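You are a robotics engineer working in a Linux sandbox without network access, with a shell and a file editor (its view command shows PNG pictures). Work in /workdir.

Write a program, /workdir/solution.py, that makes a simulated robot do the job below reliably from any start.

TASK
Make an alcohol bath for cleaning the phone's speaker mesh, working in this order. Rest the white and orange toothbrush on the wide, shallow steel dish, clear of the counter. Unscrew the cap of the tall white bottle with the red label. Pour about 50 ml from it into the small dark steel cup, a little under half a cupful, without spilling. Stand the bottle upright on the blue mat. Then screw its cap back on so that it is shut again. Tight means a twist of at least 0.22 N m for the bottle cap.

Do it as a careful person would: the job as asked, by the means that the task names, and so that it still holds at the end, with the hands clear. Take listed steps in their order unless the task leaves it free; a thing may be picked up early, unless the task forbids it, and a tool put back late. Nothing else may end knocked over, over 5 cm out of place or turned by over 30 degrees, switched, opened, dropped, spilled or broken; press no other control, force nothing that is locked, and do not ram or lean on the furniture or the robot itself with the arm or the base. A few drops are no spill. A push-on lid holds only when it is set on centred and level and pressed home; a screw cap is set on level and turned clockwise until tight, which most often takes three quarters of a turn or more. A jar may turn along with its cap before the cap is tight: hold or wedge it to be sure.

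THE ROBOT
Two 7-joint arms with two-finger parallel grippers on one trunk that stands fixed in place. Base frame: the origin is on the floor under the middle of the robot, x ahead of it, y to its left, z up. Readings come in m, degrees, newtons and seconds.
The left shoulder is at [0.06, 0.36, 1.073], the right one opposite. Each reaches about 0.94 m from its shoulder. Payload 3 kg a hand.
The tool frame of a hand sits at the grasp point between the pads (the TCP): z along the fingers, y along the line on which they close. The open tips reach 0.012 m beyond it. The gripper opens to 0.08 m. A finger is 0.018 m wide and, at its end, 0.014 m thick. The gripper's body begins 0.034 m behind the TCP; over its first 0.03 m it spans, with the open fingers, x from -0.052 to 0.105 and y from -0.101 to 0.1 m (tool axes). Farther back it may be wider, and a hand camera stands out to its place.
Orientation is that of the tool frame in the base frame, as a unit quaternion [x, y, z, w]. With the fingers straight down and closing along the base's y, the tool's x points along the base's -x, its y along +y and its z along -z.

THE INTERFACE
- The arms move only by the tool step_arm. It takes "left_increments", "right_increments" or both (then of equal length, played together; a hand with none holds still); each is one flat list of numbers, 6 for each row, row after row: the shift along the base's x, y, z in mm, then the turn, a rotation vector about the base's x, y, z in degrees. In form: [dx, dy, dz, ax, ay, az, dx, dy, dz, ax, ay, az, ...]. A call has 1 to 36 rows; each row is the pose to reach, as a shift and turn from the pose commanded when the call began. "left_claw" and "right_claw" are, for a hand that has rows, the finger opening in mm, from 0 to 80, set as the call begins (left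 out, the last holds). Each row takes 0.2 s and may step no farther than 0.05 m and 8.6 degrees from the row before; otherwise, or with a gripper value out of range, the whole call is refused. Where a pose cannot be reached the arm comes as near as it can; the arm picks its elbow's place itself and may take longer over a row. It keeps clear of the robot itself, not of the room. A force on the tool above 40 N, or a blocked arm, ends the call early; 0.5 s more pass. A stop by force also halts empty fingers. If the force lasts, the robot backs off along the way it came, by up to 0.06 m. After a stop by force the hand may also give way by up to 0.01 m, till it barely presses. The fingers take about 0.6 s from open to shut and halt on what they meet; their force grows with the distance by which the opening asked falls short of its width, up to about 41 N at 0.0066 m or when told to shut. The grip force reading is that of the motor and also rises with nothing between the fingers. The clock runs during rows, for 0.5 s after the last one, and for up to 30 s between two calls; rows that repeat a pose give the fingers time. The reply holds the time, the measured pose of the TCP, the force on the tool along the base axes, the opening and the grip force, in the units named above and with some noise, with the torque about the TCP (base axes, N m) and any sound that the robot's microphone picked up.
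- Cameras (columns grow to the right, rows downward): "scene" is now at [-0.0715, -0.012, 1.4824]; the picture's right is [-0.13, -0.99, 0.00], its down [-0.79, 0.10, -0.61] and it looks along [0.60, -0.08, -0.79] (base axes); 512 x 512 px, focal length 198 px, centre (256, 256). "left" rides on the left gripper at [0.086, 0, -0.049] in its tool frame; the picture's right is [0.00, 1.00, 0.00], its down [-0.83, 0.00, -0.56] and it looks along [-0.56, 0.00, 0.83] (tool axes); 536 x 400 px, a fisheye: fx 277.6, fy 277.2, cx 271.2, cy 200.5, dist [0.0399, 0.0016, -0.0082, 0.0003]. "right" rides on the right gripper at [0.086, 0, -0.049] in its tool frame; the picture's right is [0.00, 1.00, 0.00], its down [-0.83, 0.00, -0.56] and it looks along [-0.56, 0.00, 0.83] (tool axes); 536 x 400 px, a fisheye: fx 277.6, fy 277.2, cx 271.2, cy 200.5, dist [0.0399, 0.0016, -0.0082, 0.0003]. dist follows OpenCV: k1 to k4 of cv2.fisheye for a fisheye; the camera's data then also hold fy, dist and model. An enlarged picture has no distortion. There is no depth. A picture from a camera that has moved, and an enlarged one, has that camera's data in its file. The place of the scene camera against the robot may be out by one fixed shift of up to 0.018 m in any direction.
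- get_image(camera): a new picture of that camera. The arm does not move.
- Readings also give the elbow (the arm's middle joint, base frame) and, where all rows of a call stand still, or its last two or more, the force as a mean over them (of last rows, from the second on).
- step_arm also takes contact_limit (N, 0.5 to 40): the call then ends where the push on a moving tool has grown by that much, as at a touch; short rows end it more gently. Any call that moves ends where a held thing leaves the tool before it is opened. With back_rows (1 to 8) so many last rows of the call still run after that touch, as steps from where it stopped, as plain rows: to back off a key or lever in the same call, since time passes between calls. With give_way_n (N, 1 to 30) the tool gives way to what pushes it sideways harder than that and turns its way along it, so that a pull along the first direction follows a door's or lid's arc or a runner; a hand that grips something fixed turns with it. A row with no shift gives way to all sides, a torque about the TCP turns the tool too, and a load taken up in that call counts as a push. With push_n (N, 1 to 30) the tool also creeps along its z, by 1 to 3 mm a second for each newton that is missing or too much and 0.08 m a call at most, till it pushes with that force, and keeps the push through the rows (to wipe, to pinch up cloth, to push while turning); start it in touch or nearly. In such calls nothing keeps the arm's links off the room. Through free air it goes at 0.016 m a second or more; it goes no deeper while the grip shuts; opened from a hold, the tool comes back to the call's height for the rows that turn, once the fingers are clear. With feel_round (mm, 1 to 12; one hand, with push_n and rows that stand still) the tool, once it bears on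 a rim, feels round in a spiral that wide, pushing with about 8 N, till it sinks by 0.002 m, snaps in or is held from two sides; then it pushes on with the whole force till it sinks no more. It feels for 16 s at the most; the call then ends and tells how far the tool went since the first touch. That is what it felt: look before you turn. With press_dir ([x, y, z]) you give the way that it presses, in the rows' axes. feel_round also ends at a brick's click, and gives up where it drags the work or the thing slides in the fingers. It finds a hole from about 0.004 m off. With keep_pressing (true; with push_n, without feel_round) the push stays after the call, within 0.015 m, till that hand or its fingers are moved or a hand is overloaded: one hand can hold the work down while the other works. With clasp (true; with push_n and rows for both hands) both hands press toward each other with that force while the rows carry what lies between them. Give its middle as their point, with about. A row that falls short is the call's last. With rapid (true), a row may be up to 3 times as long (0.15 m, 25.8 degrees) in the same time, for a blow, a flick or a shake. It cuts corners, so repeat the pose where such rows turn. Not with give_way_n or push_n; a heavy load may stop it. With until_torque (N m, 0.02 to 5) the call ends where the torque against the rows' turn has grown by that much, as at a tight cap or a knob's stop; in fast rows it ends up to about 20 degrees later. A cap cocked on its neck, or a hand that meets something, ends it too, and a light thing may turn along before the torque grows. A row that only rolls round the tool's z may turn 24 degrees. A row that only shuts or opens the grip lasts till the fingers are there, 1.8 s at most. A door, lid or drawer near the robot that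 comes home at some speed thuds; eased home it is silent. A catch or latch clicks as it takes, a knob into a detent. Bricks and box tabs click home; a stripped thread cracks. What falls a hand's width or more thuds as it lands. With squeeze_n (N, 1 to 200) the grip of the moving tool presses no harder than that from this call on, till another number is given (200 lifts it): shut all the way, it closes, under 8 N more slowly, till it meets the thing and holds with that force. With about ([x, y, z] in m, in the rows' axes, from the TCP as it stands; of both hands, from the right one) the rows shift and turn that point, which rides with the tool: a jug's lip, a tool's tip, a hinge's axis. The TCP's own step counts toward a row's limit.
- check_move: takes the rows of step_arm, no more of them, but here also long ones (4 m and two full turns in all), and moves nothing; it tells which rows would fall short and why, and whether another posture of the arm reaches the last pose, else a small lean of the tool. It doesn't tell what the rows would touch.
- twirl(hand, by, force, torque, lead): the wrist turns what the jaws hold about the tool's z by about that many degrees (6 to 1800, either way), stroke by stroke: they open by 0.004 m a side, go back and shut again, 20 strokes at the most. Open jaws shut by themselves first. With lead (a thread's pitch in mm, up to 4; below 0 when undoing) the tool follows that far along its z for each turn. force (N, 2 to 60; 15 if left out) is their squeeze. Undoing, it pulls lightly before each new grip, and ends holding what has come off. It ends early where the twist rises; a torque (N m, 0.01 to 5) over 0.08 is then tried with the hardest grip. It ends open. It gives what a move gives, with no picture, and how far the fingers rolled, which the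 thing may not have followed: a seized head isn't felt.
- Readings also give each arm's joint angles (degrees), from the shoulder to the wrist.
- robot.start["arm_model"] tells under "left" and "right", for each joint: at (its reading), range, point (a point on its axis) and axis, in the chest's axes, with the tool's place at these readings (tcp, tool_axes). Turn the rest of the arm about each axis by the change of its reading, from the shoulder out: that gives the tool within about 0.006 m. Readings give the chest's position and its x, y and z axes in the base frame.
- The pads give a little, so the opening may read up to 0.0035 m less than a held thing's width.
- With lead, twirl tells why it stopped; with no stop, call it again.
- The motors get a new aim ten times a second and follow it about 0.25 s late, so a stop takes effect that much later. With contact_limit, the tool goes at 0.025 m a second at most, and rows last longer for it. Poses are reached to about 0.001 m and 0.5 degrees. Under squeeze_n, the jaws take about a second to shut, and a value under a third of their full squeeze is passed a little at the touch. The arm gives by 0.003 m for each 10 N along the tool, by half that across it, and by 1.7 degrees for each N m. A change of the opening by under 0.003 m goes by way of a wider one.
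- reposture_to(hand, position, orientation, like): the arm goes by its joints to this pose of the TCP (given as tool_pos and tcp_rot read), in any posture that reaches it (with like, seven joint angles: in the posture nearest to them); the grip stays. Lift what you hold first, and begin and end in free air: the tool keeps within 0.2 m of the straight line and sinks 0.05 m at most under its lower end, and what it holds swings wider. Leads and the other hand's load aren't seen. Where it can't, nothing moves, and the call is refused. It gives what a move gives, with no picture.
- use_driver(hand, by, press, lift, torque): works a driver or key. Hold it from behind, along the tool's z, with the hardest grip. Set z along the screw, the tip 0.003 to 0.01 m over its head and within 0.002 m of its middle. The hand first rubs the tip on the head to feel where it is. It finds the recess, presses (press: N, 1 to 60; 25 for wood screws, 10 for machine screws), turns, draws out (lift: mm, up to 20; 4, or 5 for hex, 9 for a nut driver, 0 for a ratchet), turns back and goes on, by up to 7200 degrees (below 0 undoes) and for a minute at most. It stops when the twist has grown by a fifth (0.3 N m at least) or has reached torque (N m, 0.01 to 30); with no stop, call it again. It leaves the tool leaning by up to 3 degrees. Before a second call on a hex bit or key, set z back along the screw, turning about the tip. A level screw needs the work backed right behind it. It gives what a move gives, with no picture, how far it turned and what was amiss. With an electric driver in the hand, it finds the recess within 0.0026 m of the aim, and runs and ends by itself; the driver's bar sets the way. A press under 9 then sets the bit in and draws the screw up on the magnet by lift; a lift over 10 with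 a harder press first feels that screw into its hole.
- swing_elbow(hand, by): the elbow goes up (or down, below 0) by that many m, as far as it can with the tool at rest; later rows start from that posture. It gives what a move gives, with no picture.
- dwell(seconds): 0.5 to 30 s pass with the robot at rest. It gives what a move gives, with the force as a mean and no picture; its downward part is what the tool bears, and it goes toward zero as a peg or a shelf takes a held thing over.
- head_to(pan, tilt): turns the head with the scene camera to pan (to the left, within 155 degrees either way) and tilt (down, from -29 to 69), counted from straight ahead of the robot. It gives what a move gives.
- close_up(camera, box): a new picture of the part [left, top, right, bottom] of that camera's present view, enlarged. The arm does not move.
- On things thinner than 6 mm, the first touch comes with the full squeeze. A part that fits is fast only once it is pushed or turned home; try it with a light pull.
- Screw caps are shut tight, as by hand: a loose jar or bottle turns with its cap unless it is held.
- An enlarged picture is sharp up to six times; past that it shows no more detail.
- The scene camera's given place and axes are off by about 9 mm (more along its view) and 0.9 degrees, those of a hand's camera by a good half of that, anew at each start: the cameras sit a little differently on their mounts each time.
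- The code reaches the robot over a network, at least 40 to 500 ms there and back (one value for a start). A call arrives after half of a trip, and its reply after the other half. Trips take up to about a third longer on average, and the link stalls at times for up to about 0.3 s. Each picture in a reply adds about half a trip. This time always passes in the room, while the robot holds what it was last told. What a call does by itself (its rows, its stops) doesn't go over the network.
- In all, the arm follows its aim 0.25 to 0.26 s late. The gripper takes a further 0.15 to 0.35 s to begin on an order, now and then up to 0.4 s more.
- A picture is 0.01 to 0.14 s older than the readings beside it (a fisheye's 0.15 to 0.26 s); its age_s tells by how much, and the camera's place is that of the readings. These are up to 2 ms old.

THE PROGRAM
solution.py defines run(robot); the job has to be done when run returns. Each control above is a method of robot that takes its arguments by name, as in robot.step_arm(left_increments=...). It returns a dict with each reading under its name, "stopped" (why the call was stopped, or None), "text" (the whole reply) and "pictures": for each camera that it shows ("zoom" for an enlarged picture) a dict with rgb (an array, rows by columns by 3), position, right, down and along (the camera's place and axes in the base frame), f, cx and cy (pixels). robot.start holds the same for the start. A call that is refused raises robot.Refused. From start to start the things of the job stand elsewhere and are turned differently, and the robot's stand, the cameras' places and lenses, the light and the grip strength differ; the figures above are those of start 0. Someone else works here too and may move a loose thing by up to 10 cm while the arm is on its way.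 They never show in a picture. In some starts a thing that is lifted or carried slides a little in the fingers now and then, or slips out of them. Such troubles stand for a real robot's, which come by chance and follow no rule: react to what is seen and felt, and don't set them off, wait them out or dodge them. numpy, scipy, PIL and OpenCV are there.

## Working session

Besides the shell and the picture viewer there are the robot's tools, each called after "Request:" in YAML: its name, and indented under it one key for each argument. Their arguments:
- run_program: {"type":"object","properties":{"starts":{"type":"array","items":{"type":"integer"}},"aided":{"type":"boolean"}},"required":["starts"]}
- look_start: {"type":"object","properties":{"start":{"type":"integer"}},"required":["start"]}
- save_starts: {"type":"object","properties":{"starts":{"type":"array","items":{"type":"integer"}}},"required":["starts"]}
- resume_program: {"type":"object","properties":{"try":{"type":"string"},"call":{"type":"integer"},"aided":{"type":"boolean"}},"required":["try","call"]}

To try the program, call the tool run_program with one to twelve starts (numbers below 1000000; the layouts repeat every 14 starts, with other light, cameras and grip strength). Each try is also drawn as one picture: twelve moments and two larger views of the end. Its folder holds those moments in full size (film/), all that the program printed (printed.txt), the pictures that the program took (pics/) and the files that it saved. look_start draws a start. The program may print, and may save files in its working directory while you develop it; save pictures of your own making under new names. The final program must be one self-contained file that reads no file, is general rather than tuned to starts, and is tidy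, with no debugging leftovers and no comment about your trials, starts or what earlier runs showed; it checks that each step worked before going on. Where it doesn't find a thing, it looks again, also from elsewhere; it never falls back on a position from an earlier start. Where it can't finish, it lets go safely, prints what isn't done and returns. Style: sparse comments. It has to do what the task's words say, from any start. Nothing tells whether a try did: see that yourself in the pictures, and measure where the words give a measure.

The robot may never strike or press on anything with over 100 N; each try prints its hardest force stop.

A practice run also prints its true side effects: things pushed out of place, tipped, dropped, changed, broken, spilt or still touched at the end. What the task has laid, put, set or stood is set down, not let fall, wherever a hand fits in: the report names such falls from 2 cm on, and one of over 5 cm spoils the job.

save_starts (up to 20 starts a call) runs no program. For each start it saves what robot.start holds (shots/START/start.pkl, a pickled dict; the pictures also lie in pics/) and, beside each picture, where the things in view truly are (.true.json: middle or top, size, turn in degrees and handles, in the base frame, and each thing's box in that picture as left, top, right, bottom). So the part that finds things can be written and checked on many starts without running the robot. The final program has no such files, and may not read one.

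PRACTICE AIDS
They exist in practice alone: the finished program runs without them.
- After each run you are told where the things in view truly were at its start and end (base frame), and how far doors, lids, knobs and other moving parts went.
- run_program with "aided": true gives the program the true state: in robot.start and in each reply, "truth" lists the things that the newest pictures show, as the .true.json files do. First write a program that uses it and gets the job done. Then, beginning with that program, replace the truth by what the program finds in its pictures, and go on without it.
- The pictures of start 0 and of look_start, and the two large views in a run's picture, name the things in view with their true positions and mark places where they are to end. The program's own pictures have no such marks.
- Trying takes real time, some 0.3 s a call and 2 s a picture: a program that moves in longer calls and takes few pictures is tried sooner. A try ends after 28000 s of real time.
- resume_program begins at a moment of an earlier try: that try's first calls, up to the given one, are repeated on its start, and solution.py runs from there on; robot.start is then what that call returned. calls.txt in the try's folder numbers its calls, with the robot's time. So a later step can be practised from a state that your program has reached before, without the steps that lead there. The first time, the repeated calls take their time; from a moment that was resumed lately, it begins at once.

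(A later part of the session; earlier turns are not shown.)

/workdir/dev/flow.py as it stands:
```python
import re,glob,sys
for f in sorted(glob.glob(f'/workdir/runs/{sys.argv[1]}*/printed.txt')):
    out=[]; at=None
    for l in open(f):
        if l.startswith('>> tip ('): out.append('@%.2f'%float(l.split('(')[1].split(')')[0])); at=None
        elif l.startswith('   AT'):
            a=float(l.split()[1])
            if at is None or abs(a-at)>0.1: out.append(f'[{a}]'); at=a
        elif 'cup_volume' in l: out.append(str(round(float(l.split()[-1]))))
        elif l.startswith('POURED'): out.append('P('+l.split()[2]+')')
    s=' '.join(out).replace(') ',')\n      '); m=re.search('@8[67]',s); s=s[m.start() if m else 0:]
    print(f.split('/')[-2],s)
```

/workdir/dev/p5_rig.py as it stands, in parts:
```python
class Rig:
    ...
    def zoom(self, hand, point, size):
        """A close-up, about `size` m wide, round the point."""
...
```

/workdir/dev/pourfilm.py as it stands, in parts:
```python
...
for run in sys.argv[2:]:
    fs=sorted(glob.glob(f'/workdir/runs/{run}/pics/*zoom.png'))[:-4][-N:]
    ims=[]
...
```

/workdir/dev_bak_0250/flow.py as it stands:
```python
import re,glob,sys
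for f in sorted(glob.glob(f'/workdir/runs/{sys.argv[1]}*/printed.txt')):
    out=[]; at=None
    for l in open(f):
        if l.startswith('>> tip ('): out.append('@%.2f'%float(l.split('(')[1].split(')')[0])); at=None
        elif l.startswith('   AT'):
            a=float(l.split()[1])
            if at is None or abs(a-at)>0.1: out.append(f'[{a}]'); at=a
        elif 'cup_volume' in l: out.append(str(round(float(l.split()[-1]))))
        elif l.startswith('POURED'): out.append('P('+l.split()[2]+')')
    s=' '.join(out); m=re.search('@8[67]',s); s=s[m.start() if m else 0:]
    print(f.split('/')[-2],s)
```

View /workdir/v/a.png

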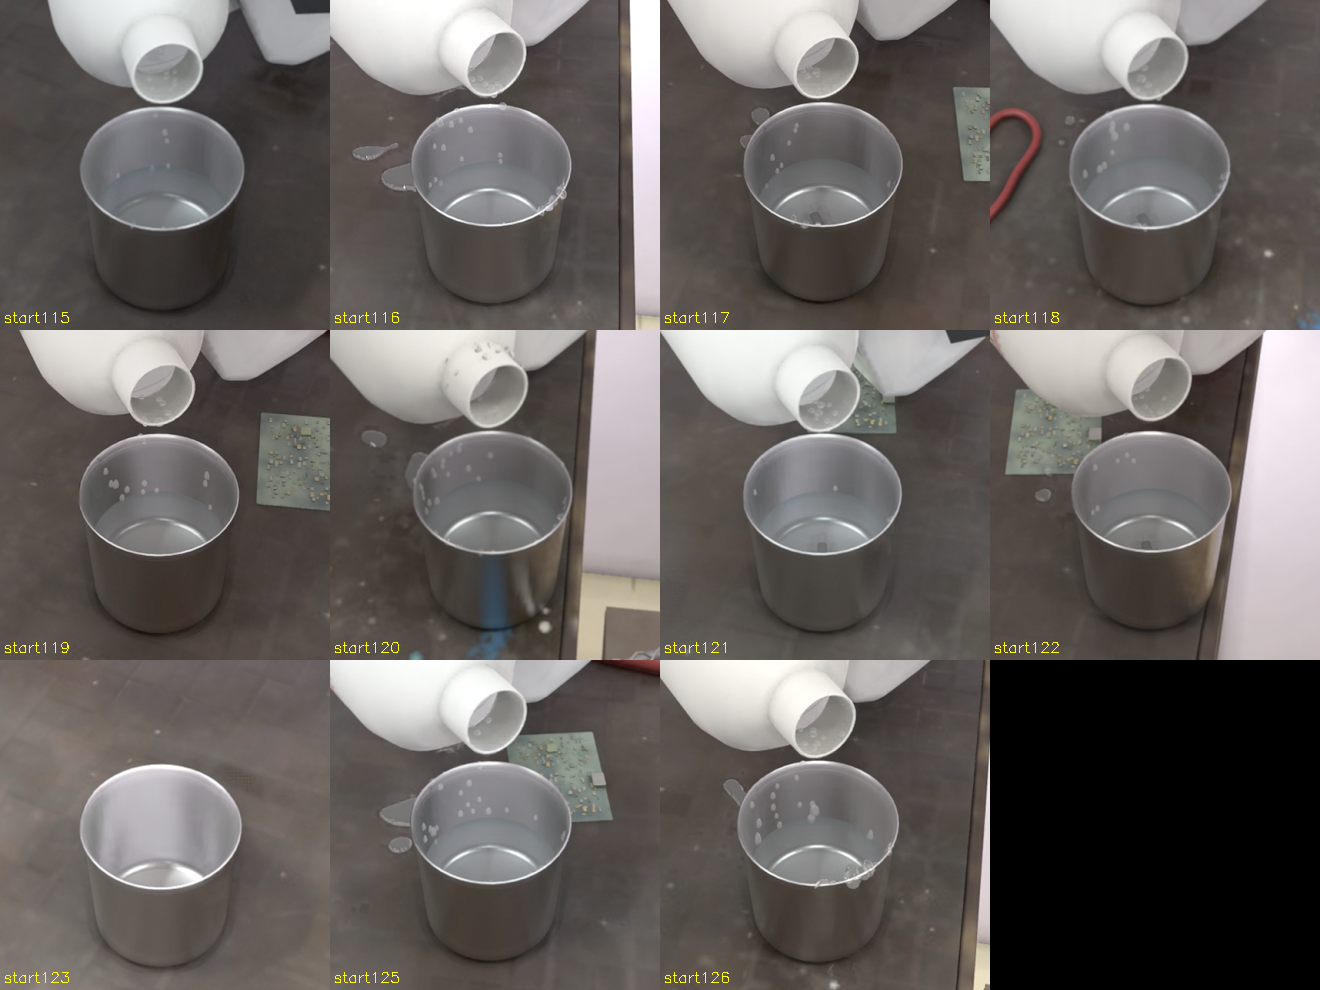

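```bash
cd /workdir && python3 dev/flow.py 027 | grep -A6 -E "start(116|120|125|126|121|122)" | cut -c1-150 | head -50; cat > dev/film2.py <<'EOF'
import cv2,glob,numpy as np,sys
run=sys.argv[1]; a,b=int(sys.argv[2]),int(sys.argv[3])
fs=sorted(glob.glob(f'/workdir/runs/{run}/pics/*zoom.png'))[:-4][a:b or None]
ims=[]
for f in fs:
    im=cv2.imread(f); h,w=im.shape[:2]; im=im[int(h*.15):int(h*.75),int(w*.25):int(w*.85)][::-1,::-1]; im=cv2.resize(im,(250,250),interpolation=cv2.INTER_AREA)
    im=(255*(im/255.)**0.7).astype(np.uint8); cv2.putText(im,f[-12:-9],(3,245),0,0.45,(0,255,255),1); ims.append(im)
while len(ims)%6: ims.append(ims[0]*0)
cv2.imwrite('/workdir/v/a.png',np.vstack([np.hstack(ims[i:i+6]) for i in range(0,len(ims),6)]))
EOF
python3 dev/film2.py 027_start116 -24 0
```

```text
027_start116 @87.00 [87.04] 0 0 @88.20 [87.74] 1 7 12 13 13 @82.20 [82.77] 15 P(20.1)
      [88.85] 20 19 27 25 34 37 38 41 @83.10 [83.03] 41 P(40.9)
      [89.5] 46 50 @83.44 [83.47] 50 P(45.5)
027_start117 @86.70 [86.54] 0 0 @87.90 [87.76] 1 3 9 10 10 @81.90 [82.33] 16 P(5.2)
      [88.55] 23 26 27 29 31 33 34 36 @82.80 [83.0] 37 P(28.6)
      [88.87] 40 41 43 45 46 48 50 @83.34 [83.9] 50 P(44.2)
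027_start118 @87.00 [86.75] 0 0 @88.20 [88.1] 4 10 10 12 @82.20 [82.55] 13 P(20.8)
--
027_start120 @87.00 [86.99] 0 0 @88.20 [88.29] 6 19 16 35 34 12 13 12 @82.20 [82.17] 23 P(21.4)
      [89.05] 29 26 28 34 40 42 42 @83.10 [83.55] 43 P(40.9)
      [89.19] 44 14 43 @83.40 [83.71] 41 P(57.8)
      [88.94] 42 41 42 @83.70 [84.31] 42 P(34.4)
      [89.55] 43 42 43 @84.00 [84.07] 43 P(53.9)
      [90.53] 50 @84.30 [84.23] 51 P(57.1)
027_start121 @87.00 [86.69] 0 0 @88.20 [88.43] 0 0 @89.40 [89.48] 12 15 16 20 22 24 22 19 @83.40 [83.23] 38 P(28.6)
      [89.76] 33 45 37 36 40 @83.86 [84.23] 40 P(35.1)
      [89.88] 46 47 49 @84.25 [84.54] 49 P(46.1)
027_start122 @87.00 [86.96] 0 0 @88.20 [88.07] 0 1 @89.40 [89.54] 24 23 34 44 46 48 50 @83.40 [83.47] 51 P(50.6)
027_start123 
027_start124 
027_start125 @87.00 [87.19] 0 0 @88.20 [88.16] 2 10 24 22 50 @82.20 [82.03] 23 P(26.0)
      [88.3] 23 26 28 29 30 @82.20 [82.65] 31 P(33.8)
      [88.58] 33 35 36 37 @82.96 [82.98] 38 P(26.0)
      [89.13] 39 40 41 @83.44 [83.89] 41 P(55.8)
      [89.75] 46 50 @83.81 [83.98] 52 P(48.7)
027_start126 @87.00 [87.24] 0 0 @88.20 [88.27] 2 11 10 10 @82.20 [82.24] 16 P(22.1)
      [88.38] 18 19 21 21 @83.10 [83.73] 22 P(19.5)
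      [89.9] 36 44 48 50 @84.00 [84.1] 51 P(46.1)
```

View /workdir/v/a.png

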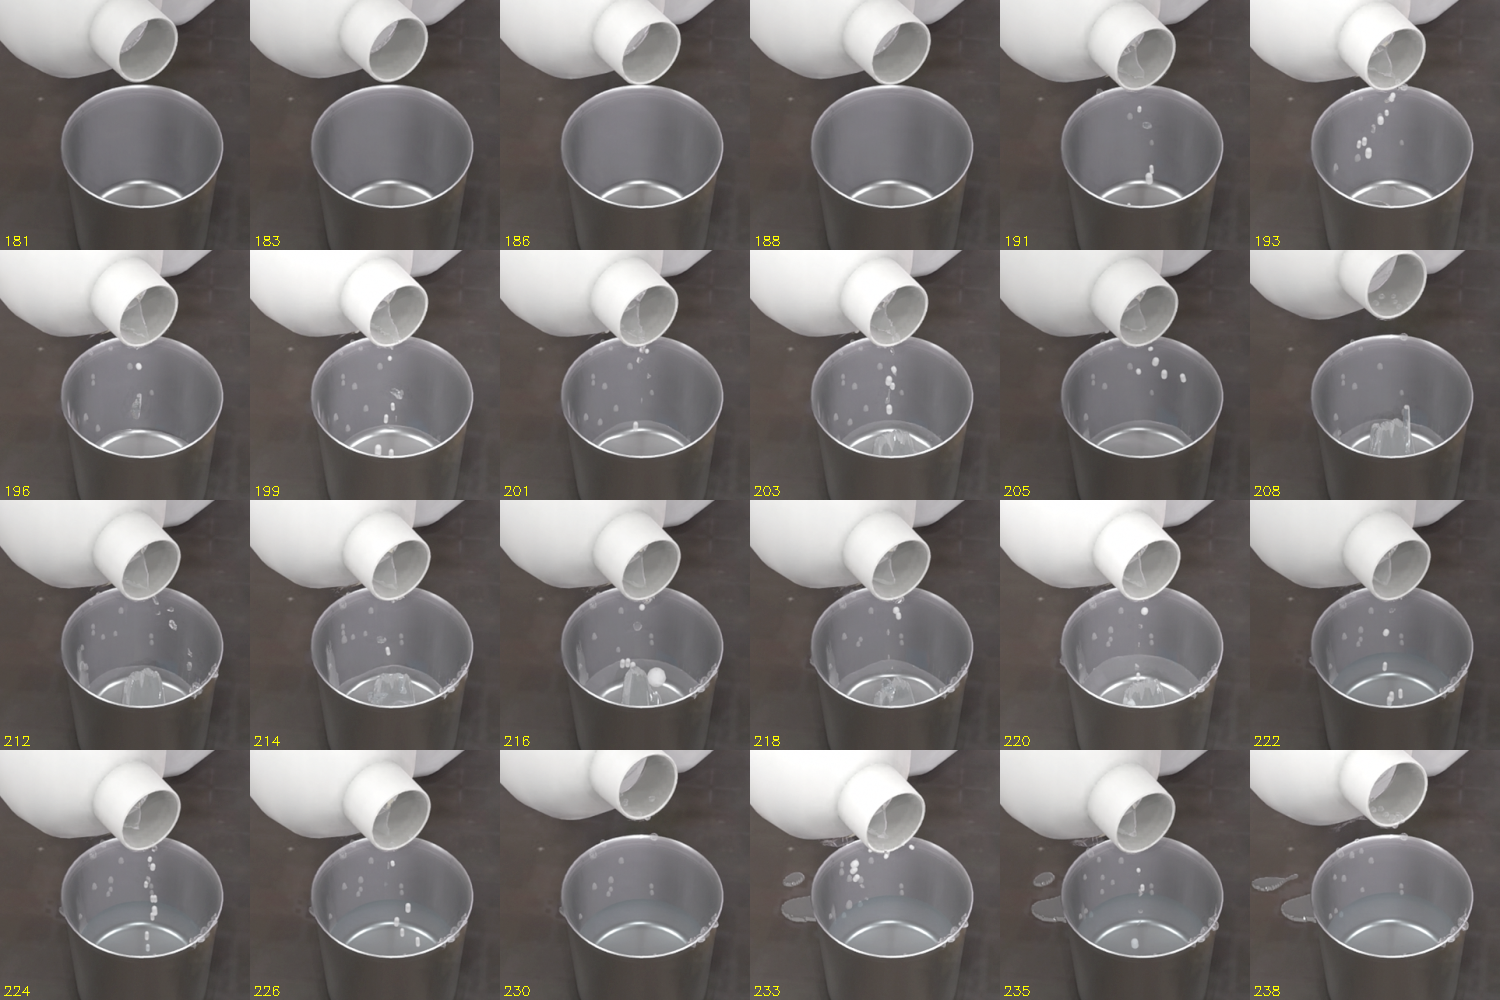

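```bash
cd /workdir && python3 dev/film2.py 027_start125 -36 0; cp v/a.png v/b.png; python3 dev/film2.py 027_start120 -36 0; python3 -c "
import cv2,numpy as np
a=cv2.imread('v/a.png');b=cv2.imread('v/b.png'); cv2.imwrite('v/a.png',cv2.resize(np.hstack([b,a]),None,fx=0.62,fy=0.62,interpolation=cv2.INTER_AREA))"
```

```text
(no output)
```

View /workdir/v/a.png

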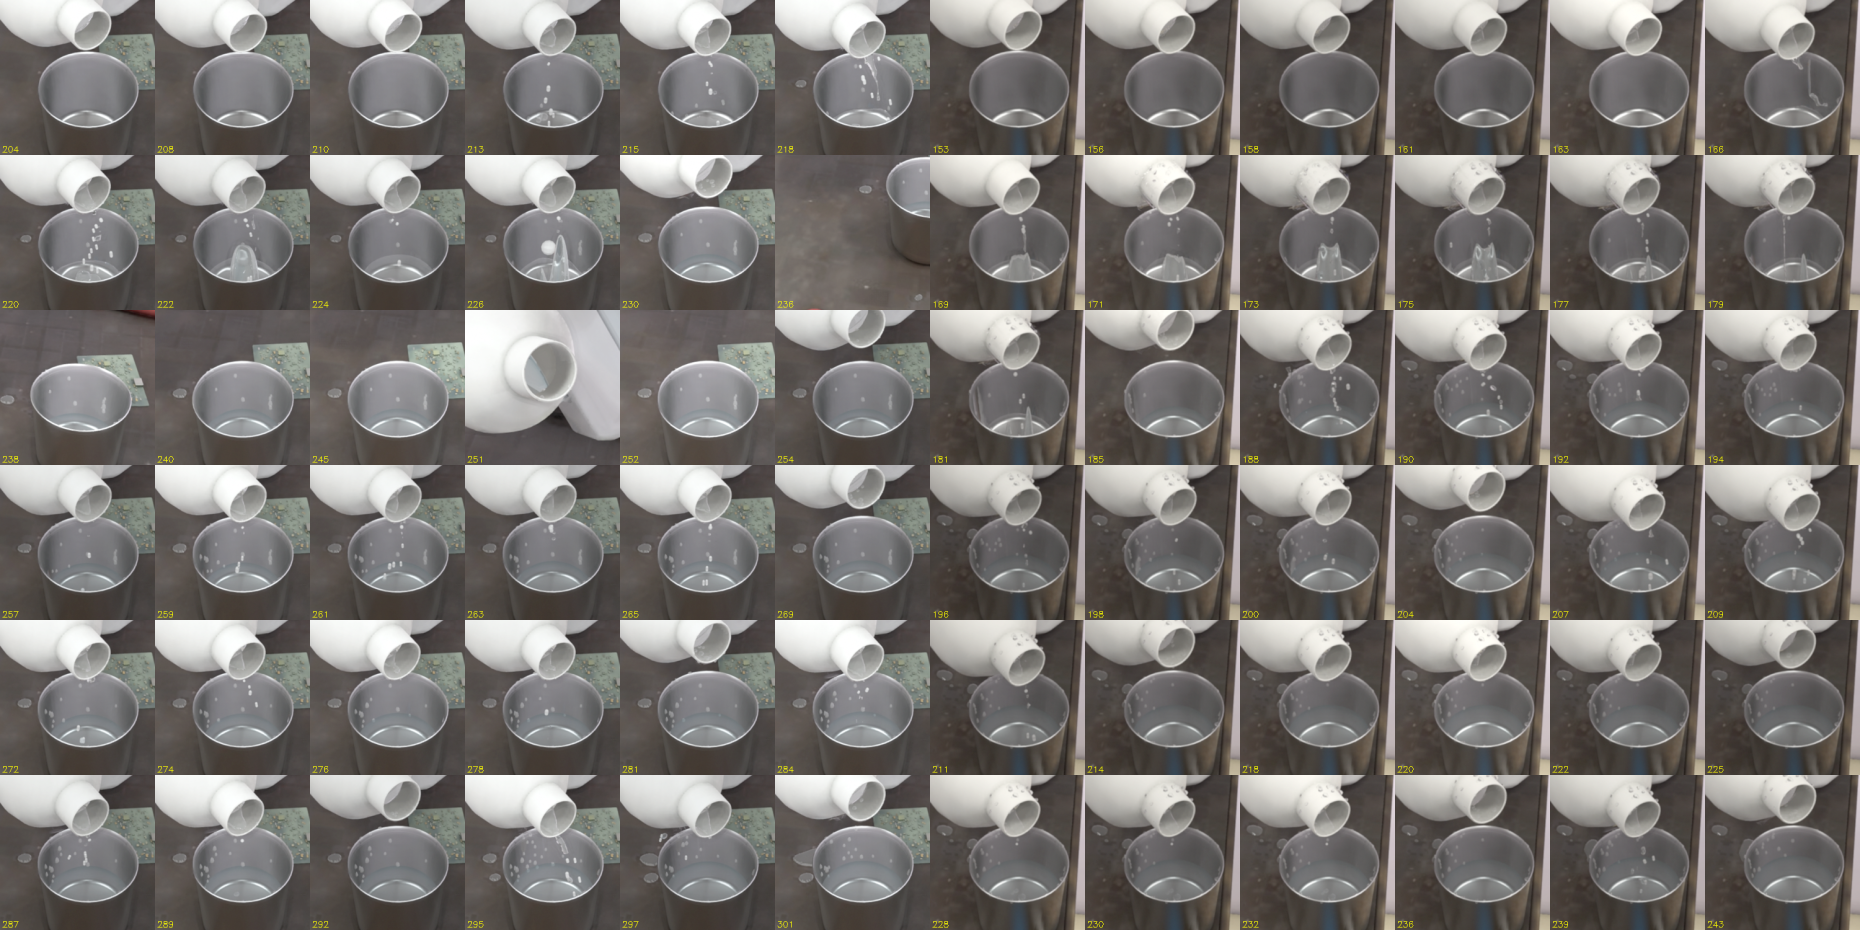

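```bash
cd /workdir && sed -n '/>> run_out/,/<< fill_cup/p' runs/027_start120/printed.txt | grep -E "step_arm r|find_ring|POURED" | awk '/find_ring/ && $5+0<0.86 {next} {print}' | cut -c1-125 | sed -n 22,75p
```

```text
204 469s R2187 step_arm r [0.5609, -0.3879, 0.8935] q [-90, 42, 74, 142, 103, 25, -82] F [0.4, -0.3, -1.5] w 0.0717 
207 472s R2235 step_arm r [0.5598, -0.3874, 0.8938] q [-91, 44, 74, 143, 98, 25, -72] F [-0.5, 0.2, -1.8] w 0.0717 
POURED 51.4 57.1 2.41 90.3
```

```bash
cd /workdir && sed -n '/>> aim/,/<< fill_cup/p' runs/027_start120/printed.txt | grep -E "step_arm r|find_ring|POURED" | cut -c1-125 | awk '/find_ring/ {z=$0; sub(/.*\(\[/,"",z); split(z,a," "); if (a[3]+0>0.86) printf "m%s ", z; next} {print "\n"$0}' | sed 's/  */ /g' | cut -c1-330; grep -h "step_arm r" runs/027_start1{15,16,17,19,21,22,25,26}/printed.txt | awk '$0 ~ /, 0\.89[0-9]*\] q/ {print $1,$6,$7,$8,$9,$10,$11,$12,$13,$14,$15,$16}' | awk 'NR%9==0'
```

```text
93 248s R556 step_arm r [0.5823, -0.4092, 0.9388] q [-96, 50, 72, 141, 94, 42, 10] F [-0.3, 0.4, -2.8] w 0.072 

96 254s R577 step_arm r [0.5748, -0.4022, 0.9166] q [-92, 40, 73, 140, 83, 31, -41] F [0.1, -0.5, -2.5] w 0.072 
m 0.5129 -0.3227 0.9539],1.0000) 
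102 261s R616 step_arm r [0.5578, -0.3849, 0.8958] q [-91, 42, 74, 143, 96, 26, -66] F [-0.5, 0.0, -2.8] w 0.072 
m 0.4921 -0.2997 0.9114],1.0000) 
106 325s R765 step_arm r [0.5586, -0.3864, 0.8951] q [-91, 42, 74, 143, 96, 26, -67] F [0.0, -1.4, -2.3] w 0.072 
m 0.4927 -0.301 0.9097],1.0000) m 0.4927 -0.301 0.9097],1.0000) 
111 330s R787 step_arm r [0.5587, -0.3863, 0.8953] q [-91, 42, 74, 143, 97, 26, -68] F [-0.6, 0.5, -2.8] w 0.072 
m 0.4927 -0.3008 0.9083],1.0000) m 0.4927 -0.3008 0.9083],1.0000) 
116 335s R814 step_arm r [0.5589, -0.3862, 0.8947] q [-90, 42, 74, 143, 98, 26, -70] F [1.0, 0.3, -2.8] w 0.072 
m 0.4927 -0.3006 0.9057],1.0000) m 0.4927 -0.3006 0.9057],1.0000) 
121 340s R843 step_arm r [0.5578, -0.3862, 0.8934] q [-90, 42, 73, 143, 99, 26, -72] F [-0.6, -0.7, -1.5] w 0.072 
m 0.4917 -0.3006 0.9026],1.0000) m 0.4917 -0.3006 0.9026],1.0000) 
126 346s R873 step_arm r [0.5595, -0.3863, 0.8938] q [-90, 42, 73, 143, 100, 26, -74] F [0.4, -0.7, -1.8] w 0.072 
m 0.4928 -0.3001 0.9 ],1.0000) m 0.4928 -0.3001 0.9 ],1.0000) 
131 351s R902 step_arm r [0.5582, -0.3874, 0.8933] q [-90, 42, 73, 143, 101, 26, -76] F [0.0, -0.3, -2.1] w 0.072 
m 0.4917 -0.3009 0.8975],1.0000) m 0.4917 -0.3009 0.8975],1.0000) 
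136 356s R933 step_arm r [0.5596, -0.3861, 0.8935] q [-90, 41, 73, 143, 102, 26, -78] F [-0.1, 0.0, -2.3] w 0.072 
m 0.4929 -0.2998 0.895 ],1.0000) m 0.4929 -0.2998 0.8951],1.0000) m 0.4929 -0.2998 0.895 ],1.0000) m 0.4929 -0.2998 0.8951],0.9750) m 0.4929 -0.2998 0.8951],1.0000) m 0.4929 -0.2998 0.8951],1.0000) m 0.4929 -0.2998 0.8951],1.0000) m 0.4929 -0.2998 0.8951],1.0000) 
153 374s R1296 step_arm r [0.5587, -0.387, 0.8947] q [-91, 43, 74, 143, 96, 25, -68] F [-0.6, 0.4, -1.7] w 0.0719 

POURED 22.7 21.4 2.41 88.2
m 0.4937 -0.3037 0.9078],1.0000) 
156 386s R1391 step_arm r [0.5573, -0.3852, 0.8928] q [-90, 42, 74, 143, 103, 26, -80] F [0.6, -0.8, -2.3] w 0.0719 
m 0.4919 -0.301 0.8931],0.9917) m 0.4919 -0.3011 0.8931],1.0000) m 0.4919 -0.3011 0.8932],1.0000) m 0.4919 -0.3011 0.8932],1.0000) m 0.4919 -0.3011 0.8932],1.0000) m 0.4919 -0.3012 0.8932],1.0000) m 0.4919 -0.3012 0.8932],1.0000) 
171 402s R1695 step_arm r [0.5582, -0.3844, 0.8947] q [-91, 42, 74, 143, 98, 25, -71] F [-0.2, -0.3, -1.7] w 0.0719 

POURED 43.3 40.9 2.41 89.1
m 0.4928 -0.301 0.9054],1.0000) 
174 413s R1767 step_arm r [0.5575, -0.3838, 0.8929] q [-90, 42, 74, 143, 103, 26, -80] F [-0.1, -0.1, -1.7] w 0.0718 
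m 0.4893 -0.2969 0.8931],1.0000) m 0.4893 -0.2969 0.8931],1.0000) m 0.4893 -0.2969 0.8931],1.0000) 
181 420s R1885 step_arm r [0.561, -0.3871, 0.8935] q [-90, 43, 73, 142, 97, 26, -70] F [-1.1, -0.2, -1.4] w 0.0718 

POURED 43.3 57.8 2.41 89.4
m 0.493 -0.3012 0.9044],1.0000) 
184 432s R1956 step_arm r [0.5599, -0.3865, 0.8937] q [-90, 42, 74, 143, 102, 25, -80] F [-0.1, -0.5, -2.5] w 0.0717 
m 0.4917 -0.2992 0.8944],1.0000) m 0.4917 -0.2992 0.8944],1.0000) m 0.4917 -0.2993 0.8944],1.0000) 
191 439s R2002 step_arm r [0.5599, -0.3879, 0.8939] q [-91, 43, 74, 143, 98, 25, -72] F [0.3, -0.4, -2.2] w 0.0717 

POURED 43.3 34.4 2.41 89.7
m 0.4924 -0.3013 0.9034],1.0000) 
194 450s R2069 step_arm r [0.5609, -0.3872, 0.893] q [-90, 42, 73, 142, 102, 25, -80] F [0.1, -0.2, -2.3] w 0.0717 
m 0.4926 -0.3003 0.8925],1.0000) m 0.4926 -0.3003 0.8925],1.0000) m 0.4926 -0.3003 0.8925],1.0000) 
201 458s R2124 step_arm r [0.5597, -0.387, 0.8937] q [-91, 44, 74, 143, 97, 25, -72] F [0.8, 1.1, -1.5] w 0.0717 

POURED 43.3 53.9 2.41 90.0
m 0.4919 -0.3009 0.9039],1.0000) 
204 469s R2187 step_arm r [0.5609, -0.3879, 0.8935] q [-90, 42, 74, 142, 103, 25, -82] F [0.4, -0.3, -1.5] w 0.0717 
m 0.4924 -0.3011 0.8913],1.0000) 
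207 472s R2235 step_arm r [0.5598, -0.3874, 0.8938] q [-91, 44, 74, 143, 98, 25, -72] F [-0.5, 0.2, -1.8] w 0.0717 

POURED 51.4 57.1 2.41 90.3
192 [0.749, -0.5627, 0.8934] q [-15, 43, -16, 97, 98, 71, -36]
126 [0.5822, -0.4642, 0.8946] q [2, 20, -30, 136, 103, 72, -52]
158 [0.5837, -0.4652, 0.8934] q [2, 20, -30, 137, 106, 71, -58]
131 [0.6323, -0.5309, 0.8947] q [-49, 28, 19, 122, 87, 58, -47]
177 [0.6311, -0.5332, 0.8928] q [-49, 28, 19, 123, 90, 57, -55]
146 [0.6601, -0.5755, 0.8938] q [-24, 33, -12, 113, 93, 71, -43]
203 [0.6602, -0.5765, 0.8929] q [-24, 33, -11, 113, 93, 70, -45]
126 [0.642, -0.484, 0.8965] q [1, 28, -28, 125, 104, 73, -46]
181 [0.6431, -0.4836, 0.8914] q [1, 27, -28, 126, 108, 70, -56]
128 [0.6044, -0.5355, 0.8938] q [-14, 26, -20, 126, 96, 73, -50]
149 [0.5867, -0.5326, 0.8941] q [-21, 23, -14, 129, 94, 71, -50]
218 [0.5869, -0.5319, 0.8941] q [-21, 23, -14, 129, 94, 71, -50]
177 [0.6389, -0.4286, 0.8949] q [-2, 23, -19, 130, 108, 66, -49]
223 [0.6395, -0.4291, 0.8925] q [-1, 23, -19, 130, 111, 64, -58]
```

```bash
cd /workdir && python3 dev/film2.py 027_start125 0 24; ls runs/027_start125/pics | grep zoom.png | head -26 | tr '\n' ' '
```

```text
023_zoom.png 083_zoom.png 121_zoom.png 124_zoom.png 132_zoom.png 136_zoom.png 165_zoom.png 170_zoom.png 175_zoom.png 177_zoom.png 180_zoom.png 187_zoom.png 189_zoom.png 192_zoom.png 194_zoom.png 197_zoom.png 199_zoom.png 202_zoom.png 204_zoom.png 208_zoom.png 210_zoom.png 213_zoom.png 215_zoom.png 218_zoom.png 220_zoom.png 222_zoom.png 
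```

View /workdir/v/a.png

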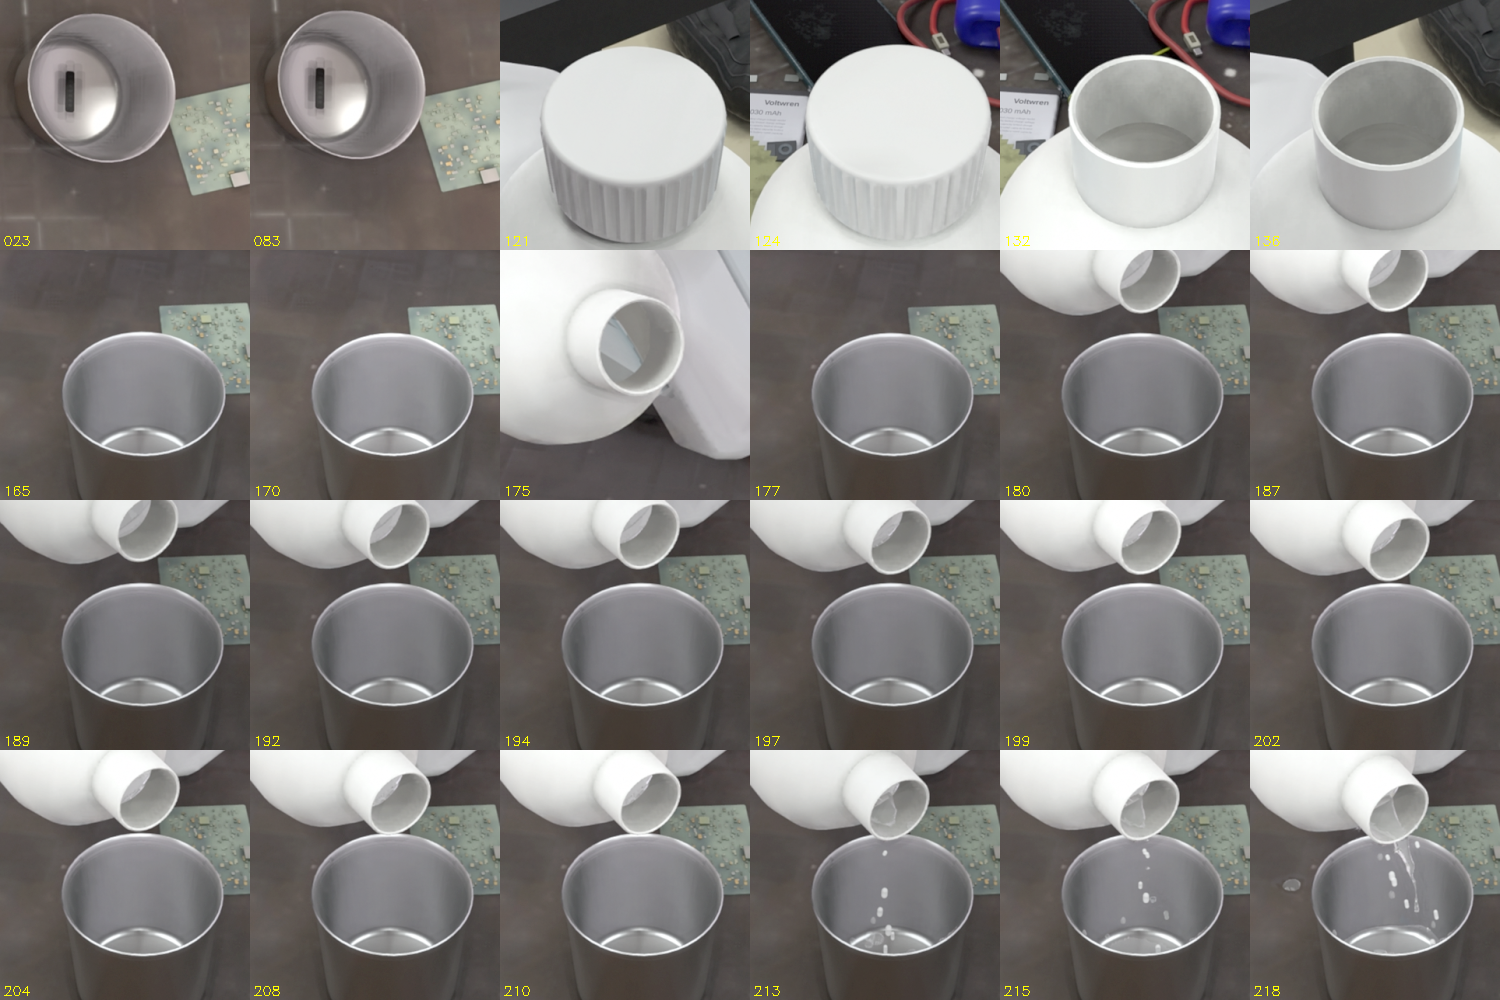

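```bash
cd /workdir && sed -n '/>> lay_brush/,/>> put_brush/p' runs/027_start125/printed.txt | cut -c1-190; sed -n '/>> take_bottle/,/>> bring_near/p' runs/027_start119/printed.txt | cut -c1-170 | head -50
```

```text
>> lay_brush ()
>> pick_brush ()
21 34s R78 step_arm l [0.4524, 0.031, 0.9376] q [13, 9, 31, 130, -24, 51, -54] F [-0.1, 0.0, -0.6] w 0.036 
   [22] find_brush ([0.4528 0.0294 0.8108],[-0.4141 -0.9103  0.    ],0.8030)
  SPOT brush True [0.4528 0.0294 0.7998] true ([0.456, 0.033, 0.809], 4, -113.0) ERR [-3.2 -3.6]
23 36s R84 step_arm l [0.4526, 0.0299, 0.866] q [15, 18, 28, 130, -34, 44, -46] F [-0.4, 0.7, 1.2] w 0.036 
   [24] find_brush ([0.4627 0.0495 0.8108],[-0.4158 -0.9095  0.    ],0.5149)
  SPOT brush True [0.4627 0.0495 0.7998] true ([0.456, 0.033, 0.809], 4, -113.0) ERR [ 6.7 16.5]
25 38s R93 step_arm l [0.4625, 0.0487, 0.9378] q [11, 8, 30, 131, -24, 50, -56] F [-0.5, 0.5, -0.6] w 0.036 
   [26] find_brush ([0.4523 0.0289 0.8108],[-0.4145 -0.9101  0.    ],0.7919)
  SPOT brush True [0.4523 0.0289 0.7998] true ([0.456, 0.033, 0.809], 4, -113.0) ERR [-3.7 -4.1]
27 41s R99 step_arm l [0.4526, 0.0294, 0.9371] q [13, 9, 31, 129, -24, 51, -54] F [0.8, -0.4, -1.4] w 0.036 
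   [28] find_brush ([0.4527 0.0296 0.8108],[-0.4156 -0.9096  0.    ],0.7927)
  SPOT brush True [0.4527 0.0296 0.7998] true ([0.456, 0.033, 0.809], 4, -113.0) ERR [-3.3 -3.4]
29 43s R105 step_arm l [0.4524, 0.0298, 0.8671] q [15, 18, 28, 130, -34, 44, -46] F [-0.6, 0.2, 0.7] w 0.036 
   [30] find_brush ([0.4614 0.0472 0.8108],[-0.4207 -0.9072  0.    ],0.5190)
  SPOT brush True [0.4614 0.0472 0.7998] true ([0.456, 0.033, 0.809], 4, -113.0) ERR [ 5.4 14.2]
31 46s R111 step_arm l [0.4614, 0.0462, 0.9377] q [11, 8, 30, 130, -24, 50, -56] F [-0.4, 0.0, -0.3] w 0.036 
   [32] find_brush ([0.4526 0.0291 0.8108],[-0.4176 -0.9086  0.    ],0.7896)
  SPOT brush True [0.4526 0.0291 0.7998] true ([0.456, 0.033, 0.809], 4, -113.0) ERR [-3.4 -3.9]
<< pick_brush False
33 48s R115 step_arm l [0.4614, 0.0463, 0.9376] q [11, 8, 30, 130, -24, 50, -56] F [-0.4, 0.6, -0.7] w 0.036 
>> seek (left,brush)
34 50s R118 step_arm l [0.4613, 0.0471, 1.0701] q [11, -4, 31, 123, -13, 66, -67] F [0.2, 0.0, -0.7] w 0.036 
35 53s R122 step_arm l [0.3748, 0.0944, 1.1087] q [6, -24, 31, 133, 11, 76, -10] F [0.2, 0.5, -0.3] w 0.036 
37 56s R127 step_arm l [0.3515, 0.0292, 1.108] q [2, -22, 40, 130, 20, 75, 32] F [0.1, 0.0, -0.4] w 0.036 
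   [38] find_brush ([0.4534 0.0314 0.8108],[-0.4041 -0.9147  0.    ],0.8725)
  SPOT brush True [0.4534 0.0314 0.7998] true ([0.456, 0.033, 0.809], 4, -113.0) ERR [-2.6 -1.6]
<< seek None
>> pick_brush ()
39 61s R138 step_arm l [0.4537, 0.0311, 0.937] q [5, 10, 39, 129, -26, 52, -52] F [1.0, 0.1, 0.5] w 0.036 
   [40] find_brush ([0.4529 0.029  0.8108],[-0.4177 -0.9086  0.    ],0.8063)
  SPOT brush True [0.4529 0.029  0.7998] true ([0.456, 0.033, 0.809], 4, -113.0) ERR [-3.1 -4. ]
41 64s R144 step_arm l [0.4526, 0.0296, 0.8676] q [6, 20, 37, 129, -38, 46, -43] F [0.5, -0.2, 1.0] w 0.036 
   [42] find_brush ([0.4596 0.0428 0.8108],[-0.41   -0.9121  0.    ],0.5161)
  SPOT brush True [0.4596 0.0428 0.7998] true ([0.456, 0.033, 0.809], 4, -113.0) ERR [3.6 9.8]
43 66s R149 step_arm l [0.46, 0.0432, 0.937] q [1, 9, 41, 130, -27, 51, -54] F [-0.2, 0.4, -0.2] w 0.036 
   [44] find_brush ([0.4528 0.0291 0.8108],[-0.4178 -0.9085  0.    ],0.7842)
  SPOT brush True [0.4528 0.0291 0.7998] true ([0.456, 0.033, 0.809], 4, -113.0) ERR [-3.2 -3.9]
45 68s R154 step_arm l [0.4525, 0.029, 0.9367] q [3, 10, 42, 129, -27, 52, -52] F [-0.2, 0.6, 0.4] w 0.036 
   [46] find_brush ([0.4527 0.0292 0.8108],[-0.4175 -0.9087  0.    ],0.7972)
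  SPOT brush True [0.4527 0.0292 0.7998] true ([0.456, 0.033, 0.809], 4, -113.0) ERR [-3.3 -3.8]
47 71s R161 step_arm l [0.452, 0.0285, 0.8678] q [6, 20, 37, 129, -38, 46, -44] F [-0.6, 0.1, -0.3] w 0.036 
   [48] find_brush ([0.4586 0.0411 0.8108],[-0.4169 -0.9089  0.    ],0.5449)
  SPOT brush True [0.4586 0.0411 0.7998] true ([0.456, 0.033, 0.809], 4, -113.0) ERR [2.6 8.1]
49 73s R167 step_arm l [0.4593, 0.0416, 0.8323] q [7, 24, 33, 129, -43, 43, -40] F [-0.1, -0.3, -0.7] w 0.036 
50 76s R171 step_arm l [0.4588, 0.0411, 0.8171] q [8, 26, 32, 129, -45, 42, -38] F [-0.9, 1.2, 0.7] w 0.0359 stopped in row 13 (left hand): the force on the tool changed by as much as was as
51 78s R174 step_arm l [0.4591, 0.0409, 0.8188] q [8, 26, 32, 129, -45, 42, -39] F [0.1, -0.2, 0.0] w 0.036 
52 80s R178 step_arm l [0.4591, 0.0409, 0.8189] q [8, 26, 32, 129, -45, 42, -39] F [0.0, -0.4, -0.8] w 0.0083 
<< pick_brush True
>> put_brush ()
>> take_bottle ()
   [38] find_rings (([ 0.5941 -0.4892  0.8517],0.7097),([ 0.4336 -0.4742  0.8517],0.4161),([ 0.5161 -0.3392  0.8517],0.4025),([ 0.5776 -0.4637  0.8517],0.3578))
   [39] find_ring ([ 0.5946 -0.4917  0.8517],0.9917)
  SPOT cup True [ 0.5946 -0.4917  0.7997] true ([0.594, -0.492, 0.826], 0, -153.0) ERR [0.6 0.3]
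   [40] fit_bottle ([ 0.5016 -0.3281  0.7997],0.0000)
   [40] find_bottle ([ 0.6416 -0.2181  0.7997],0.1677)
  SPOT bottle False [ 0.5016 -0.3281  0.7997] true ([0.501, -0.328, 0.893], 0, 71.0) ERR None
>> seek (right,bottle)
41 89s R171 step_arm r [0.5597, -0.3287, 1.141] q [10, 3, -8, 102, 1, 95, 3] F [0.1, -0.3, -0.1] w 0.0801 
42 92s R174 step_arm r [0.401, -0.3344, 1.1083] q [10, -34, -5, 144, -3, 78, 3] F [-0.1, -0.4, -0.1] w 0.0801 
44 95s R180 step_arm r [0.4273, -0.4005, 1.1079] q [14, -31, -15, 142, -14, 75, -38] F [0.0, 0.7, 0.3] w 0.0801 
46 dwell 1 [0.0, -0.09, 0.08] [-0.05, 0.09, 0.05]
   [47] fit_bottle ([ 0.5018 -0.3283  0.7997],0.9792)
  SPOT bottle True [ 0.5018 -0.3283  0.7997] true ([0.501, -0.328, 0.893], 0, 71.0) ERR [ 0.8 -0.3]
<< seek None
48 102s R192 reposture_to r [0.4839, -0.3458, 1.07] q [-12, -29, -1, 161, 95, 53, 52] F [-0.4, -0.4, -0.7] w 0.0801 
50 dwell 1 [-0.05, 0.12, 0.16] [-0.02, 0.12, 0.08]
   [51] fit_bottle ([ 0.5785 -0.2568  0.7997],0.1250)
   [51] find_bottle ([ 0.5118 -0.2983  0.7997],0.5459)
   [51] fit_bottle ([ 0.5004 -0.3046  0.7997],0.2917)
  SPOT bottle False [ 0.5718 -0.2583  0.7997] true ([0.501, -0.328, 0.893], 0, 71.0) ERR None
>> back_out (0)
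52 107s R200 step_arm r [0.4839, -0.3458, 1.0701] q [-12, -29, -1, 161, 95, 53, 52] F [-0.1, -0.5, -0.2] w 0.0801 
53 109s R202 step_arm r [0.484, -0.3458, 1.0701] q [-12, -29, -1, 161, 95, 53, 52] F [0.0, -0.7, -0.6] w 0.0801 
<< back_out None
>> seek (right,bottle)
54 110s R203 step_arm r [0.4839, -0.3458, 1.0695] q [-12, -29, -1, 161, 95, 53, 52] F [-0.5, -0.3, 0.1] w 0.0801 
55 116s R209 step_arm r [0.4721, -0.2782, 1.1076] q [-1, -19, 11, 132, 4, 75, -3] F [0.0, -0.7, 0.0] w 0.0801 
57 120s R215 step_arm r [0.5088, -0.3391, 1.1093] q [0, -15, 4, 128, -5, 72, -45] F [-0.7, 1.1, -0.5] w 0.0801 
59 dwell 1 [0.04, 0.01, -0.08] [0.13, -0.09, -0.07]
   [60] fit_bottle ([ 0.5715 -0.2564  0.7997],0.1354)
   [60] find_bottle ([ 0.5018 -0.3333  0.7997],1.0000)
   [60] fit_bottle ([ 0.5017 -0.3282  0.7997],0.9583)
  SPOT bottle True [ 0.5017 -0.3282  0.7997] true ([0.501, -0.328, 0.893], 0, 71.0) ERR [ 0.7 -0.2]
<< seek None
61 127s R226 reposture_to r [0.4143, -0.4154, 1.0697] q [-34, -37, -2, 167, 79, 69, 53] F [-0.7, -0.3, 0.0] w 0.0801 
63 dwell 1 [-0.02, -0.07, -0.05] [0.19, 0.03, 0.07]
   [64] fit_bottle ([ 0.502  -0.3279  0.7997],1.0000)
  SPOT bottle True [ 0.502  -0.3279  0.7997] true ([0.501, -0.328, 0.893], 0, 71.0) ERR [1.  0.1]
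65 133s R236 step_arm r [0.4142, -0.4161, 0.874] q [-33, 20, -10, 157, 92, 93, 3] F [-0.4, -0.3, -0.7] w 0.0801 
67 dwell 1 [-0.08, -0.01, 0.16] [-0.07, 0.11, 0.05]
   [68] fit_bottle ([ 0.5027 -0.3273  0.7997],0.9167)
  SPOT bottle True [ 0.5027 -0.3273  0.7997] true ([0.501, -0.328, 0.893], 0, 71.0) ERR [1.7 0.7]
69 139s R244 step_arm r [0.4534, -0.3765, 0.8746] q [-29, 20, -4, 157, 102, 91, 3] F [-0.5, 0.2, 0.4] w 0.0801 
71 dwell 1 [-0.01, -0.17, -0.07] [0.03, 0.02, 0.07]
   [72] fit_bottle ([ 0.5025 -0.3277  0.7997],0.8958)
  SPOT bottle True [ 0.5025 -0.3277  0.7997] true ([0.501, -0.328, 0.893], 0, 71.0) ERR [1.5 0.3]
73 144s R254 step_arm r [0.4608, -0.3695, 0.8754] q [-28, 20, -3, 156, 104, 91, 4] F [-0.1, -0.2, 0.1] w 0.0801 
74 148s R258 step_arm r [0.5004, -0.3296, 0.8742] q [-23, 22, 2, 153, 114, 87, 4] F [0.2, -0.1, 0.3] w 0.0801 
>> close_on_bottle ()
```

```bash
cd /workdir && for d in runs/019* runs/02[05-7]*; do echo -n "${d#runs/} "; sed -n '/>> lay_brush/,/>> put_brush/p' $d/printed.txt | grep -E "find_brush|ERR" | sed -E 's/.*\],([0-9.]+)\)$/\1/; s/.*ERR //' | tr -s ' ' | tr '\n' ' ' | cut -c1-150; echo; done; ls runs/027_start125/pics | grep left.png | head -14 | tr '\n' ' '
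```

```text
019_start100 0.7870 None 0.6313 None 

019_start101 0.8046 None 0.7162 None 

019_start102 0.8217 None 0.5456 None 

019_start103 0.8213 None 0.5906 None 

019_start104 0.8096 None 0.6949 None 

019_start105 0.8113 None 0.7027 None 

019_start106 0.7751 None 0.6266 None 

019_start20 0.7852 None 0.6666 None 

020_start107 0.7992 [-3.3 -3.9] 0.6465 [-0.1 1.7] 

020_start108 0.7706 [-3.6 -3.9] 0.5128 [2.7 9.5] 

020_start109 0.8044 [-2.2 -3.6] 0.7196 [-1. -1.3] 

020_start110 0.8099 [-2.6 -4.2] 0.7522 [-2.5 -4. ] 

025_start101 0.8033 [-3. -4.7] 0.7024 [-0.7 -0.4] 

025_start103 0.8297 [-3.2 -3.8] 0.6024 [1.2 4.4] 

025_start110 0.8118 [-3. -4.6] 0.7701 [-2.7 -4.4] 

026_start111 0.8168 [-2.4 -4.1] 0.5893 [1.9 4.3] 

026_start112 0.8091 [-2.9 -4.8] 0.7305 [-1.7 -2.4] 

026_start113 0.7777 [-1.6 -2.7] 0.6510 [0.1 1.9] 

026_start114 0.8102 [-3.5 -4.8] 0.7143 [-1. -0.9] 

027_start115 0.3452 None 0.8475 [-2. -2.6] 0.7997 [-2.5 -3.4] 0.6690 [-0.9 -0.5] 

027_start116 0.8023 [-2.3 -3.2] 0.6302 [0.3 2. ] 

027_start117 0.6616 [-1.9 -2.8] 0.7975 [-2.8 -4. ] 0.6952 [-0.7 -0.4] 

027_start118 0.8160 [-3.6 -4.2] 0.6429 [0.4 2.5] 

027_start119 0.7726 [-2.3 -2.8] 0.6383 [0.5 1.7] 

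027_start120 0.8115 [-2.5 -3.6] 0.6518 [0.6 2. ] 

027_start121 0.8065 [-2.5 -3.5] 0.5987 [0.9 3.5] 

027_start122 0.8084 [-2.7 -3.7] 0.5849 [2.2 5.2] 

027_start123 0.8016 [-3.2 -3.9] 0.6226 [0.5 3.6] 

027_start124 0.7821 [-3. -3.] 0.6909 [-1.2 -0.4] 

027_start125 0.8030 [-3.2 -3.6] 0.5149 [ 6.7 16.5] 0.7919 [-3.7 -4.1] 0.7927 [-3.3 -3.4] 0.5190 [ 5.4 14.2] 0.7896 [-3.4 -3.9] 0.8725 [-2.6 -1.6] 0.8063 [-3.1 -4. 

027_start126 0.8003 [-2.9 -4.1] 0.7652 [-2.5 -4. ] 

000_left.png 002_left.png 008_left.png 011_left.png 017_left.png 021_left.png 026_left.png 029_left.png 031_left.png 033_left.png 036_left.png 038_left.png 043_left.png 046_left.png 
```

```bash
cd /workdir && python3 - <<'EOF'
import cv2,numpy as np
ims=[cv2.imread(f'runs/027_start125/pics/{n}_left.png') for n in ('026','029','031')]
cv2.imwrite('v/a.png',np.hstack(ims))
EOF
```

```text
(no output)
```

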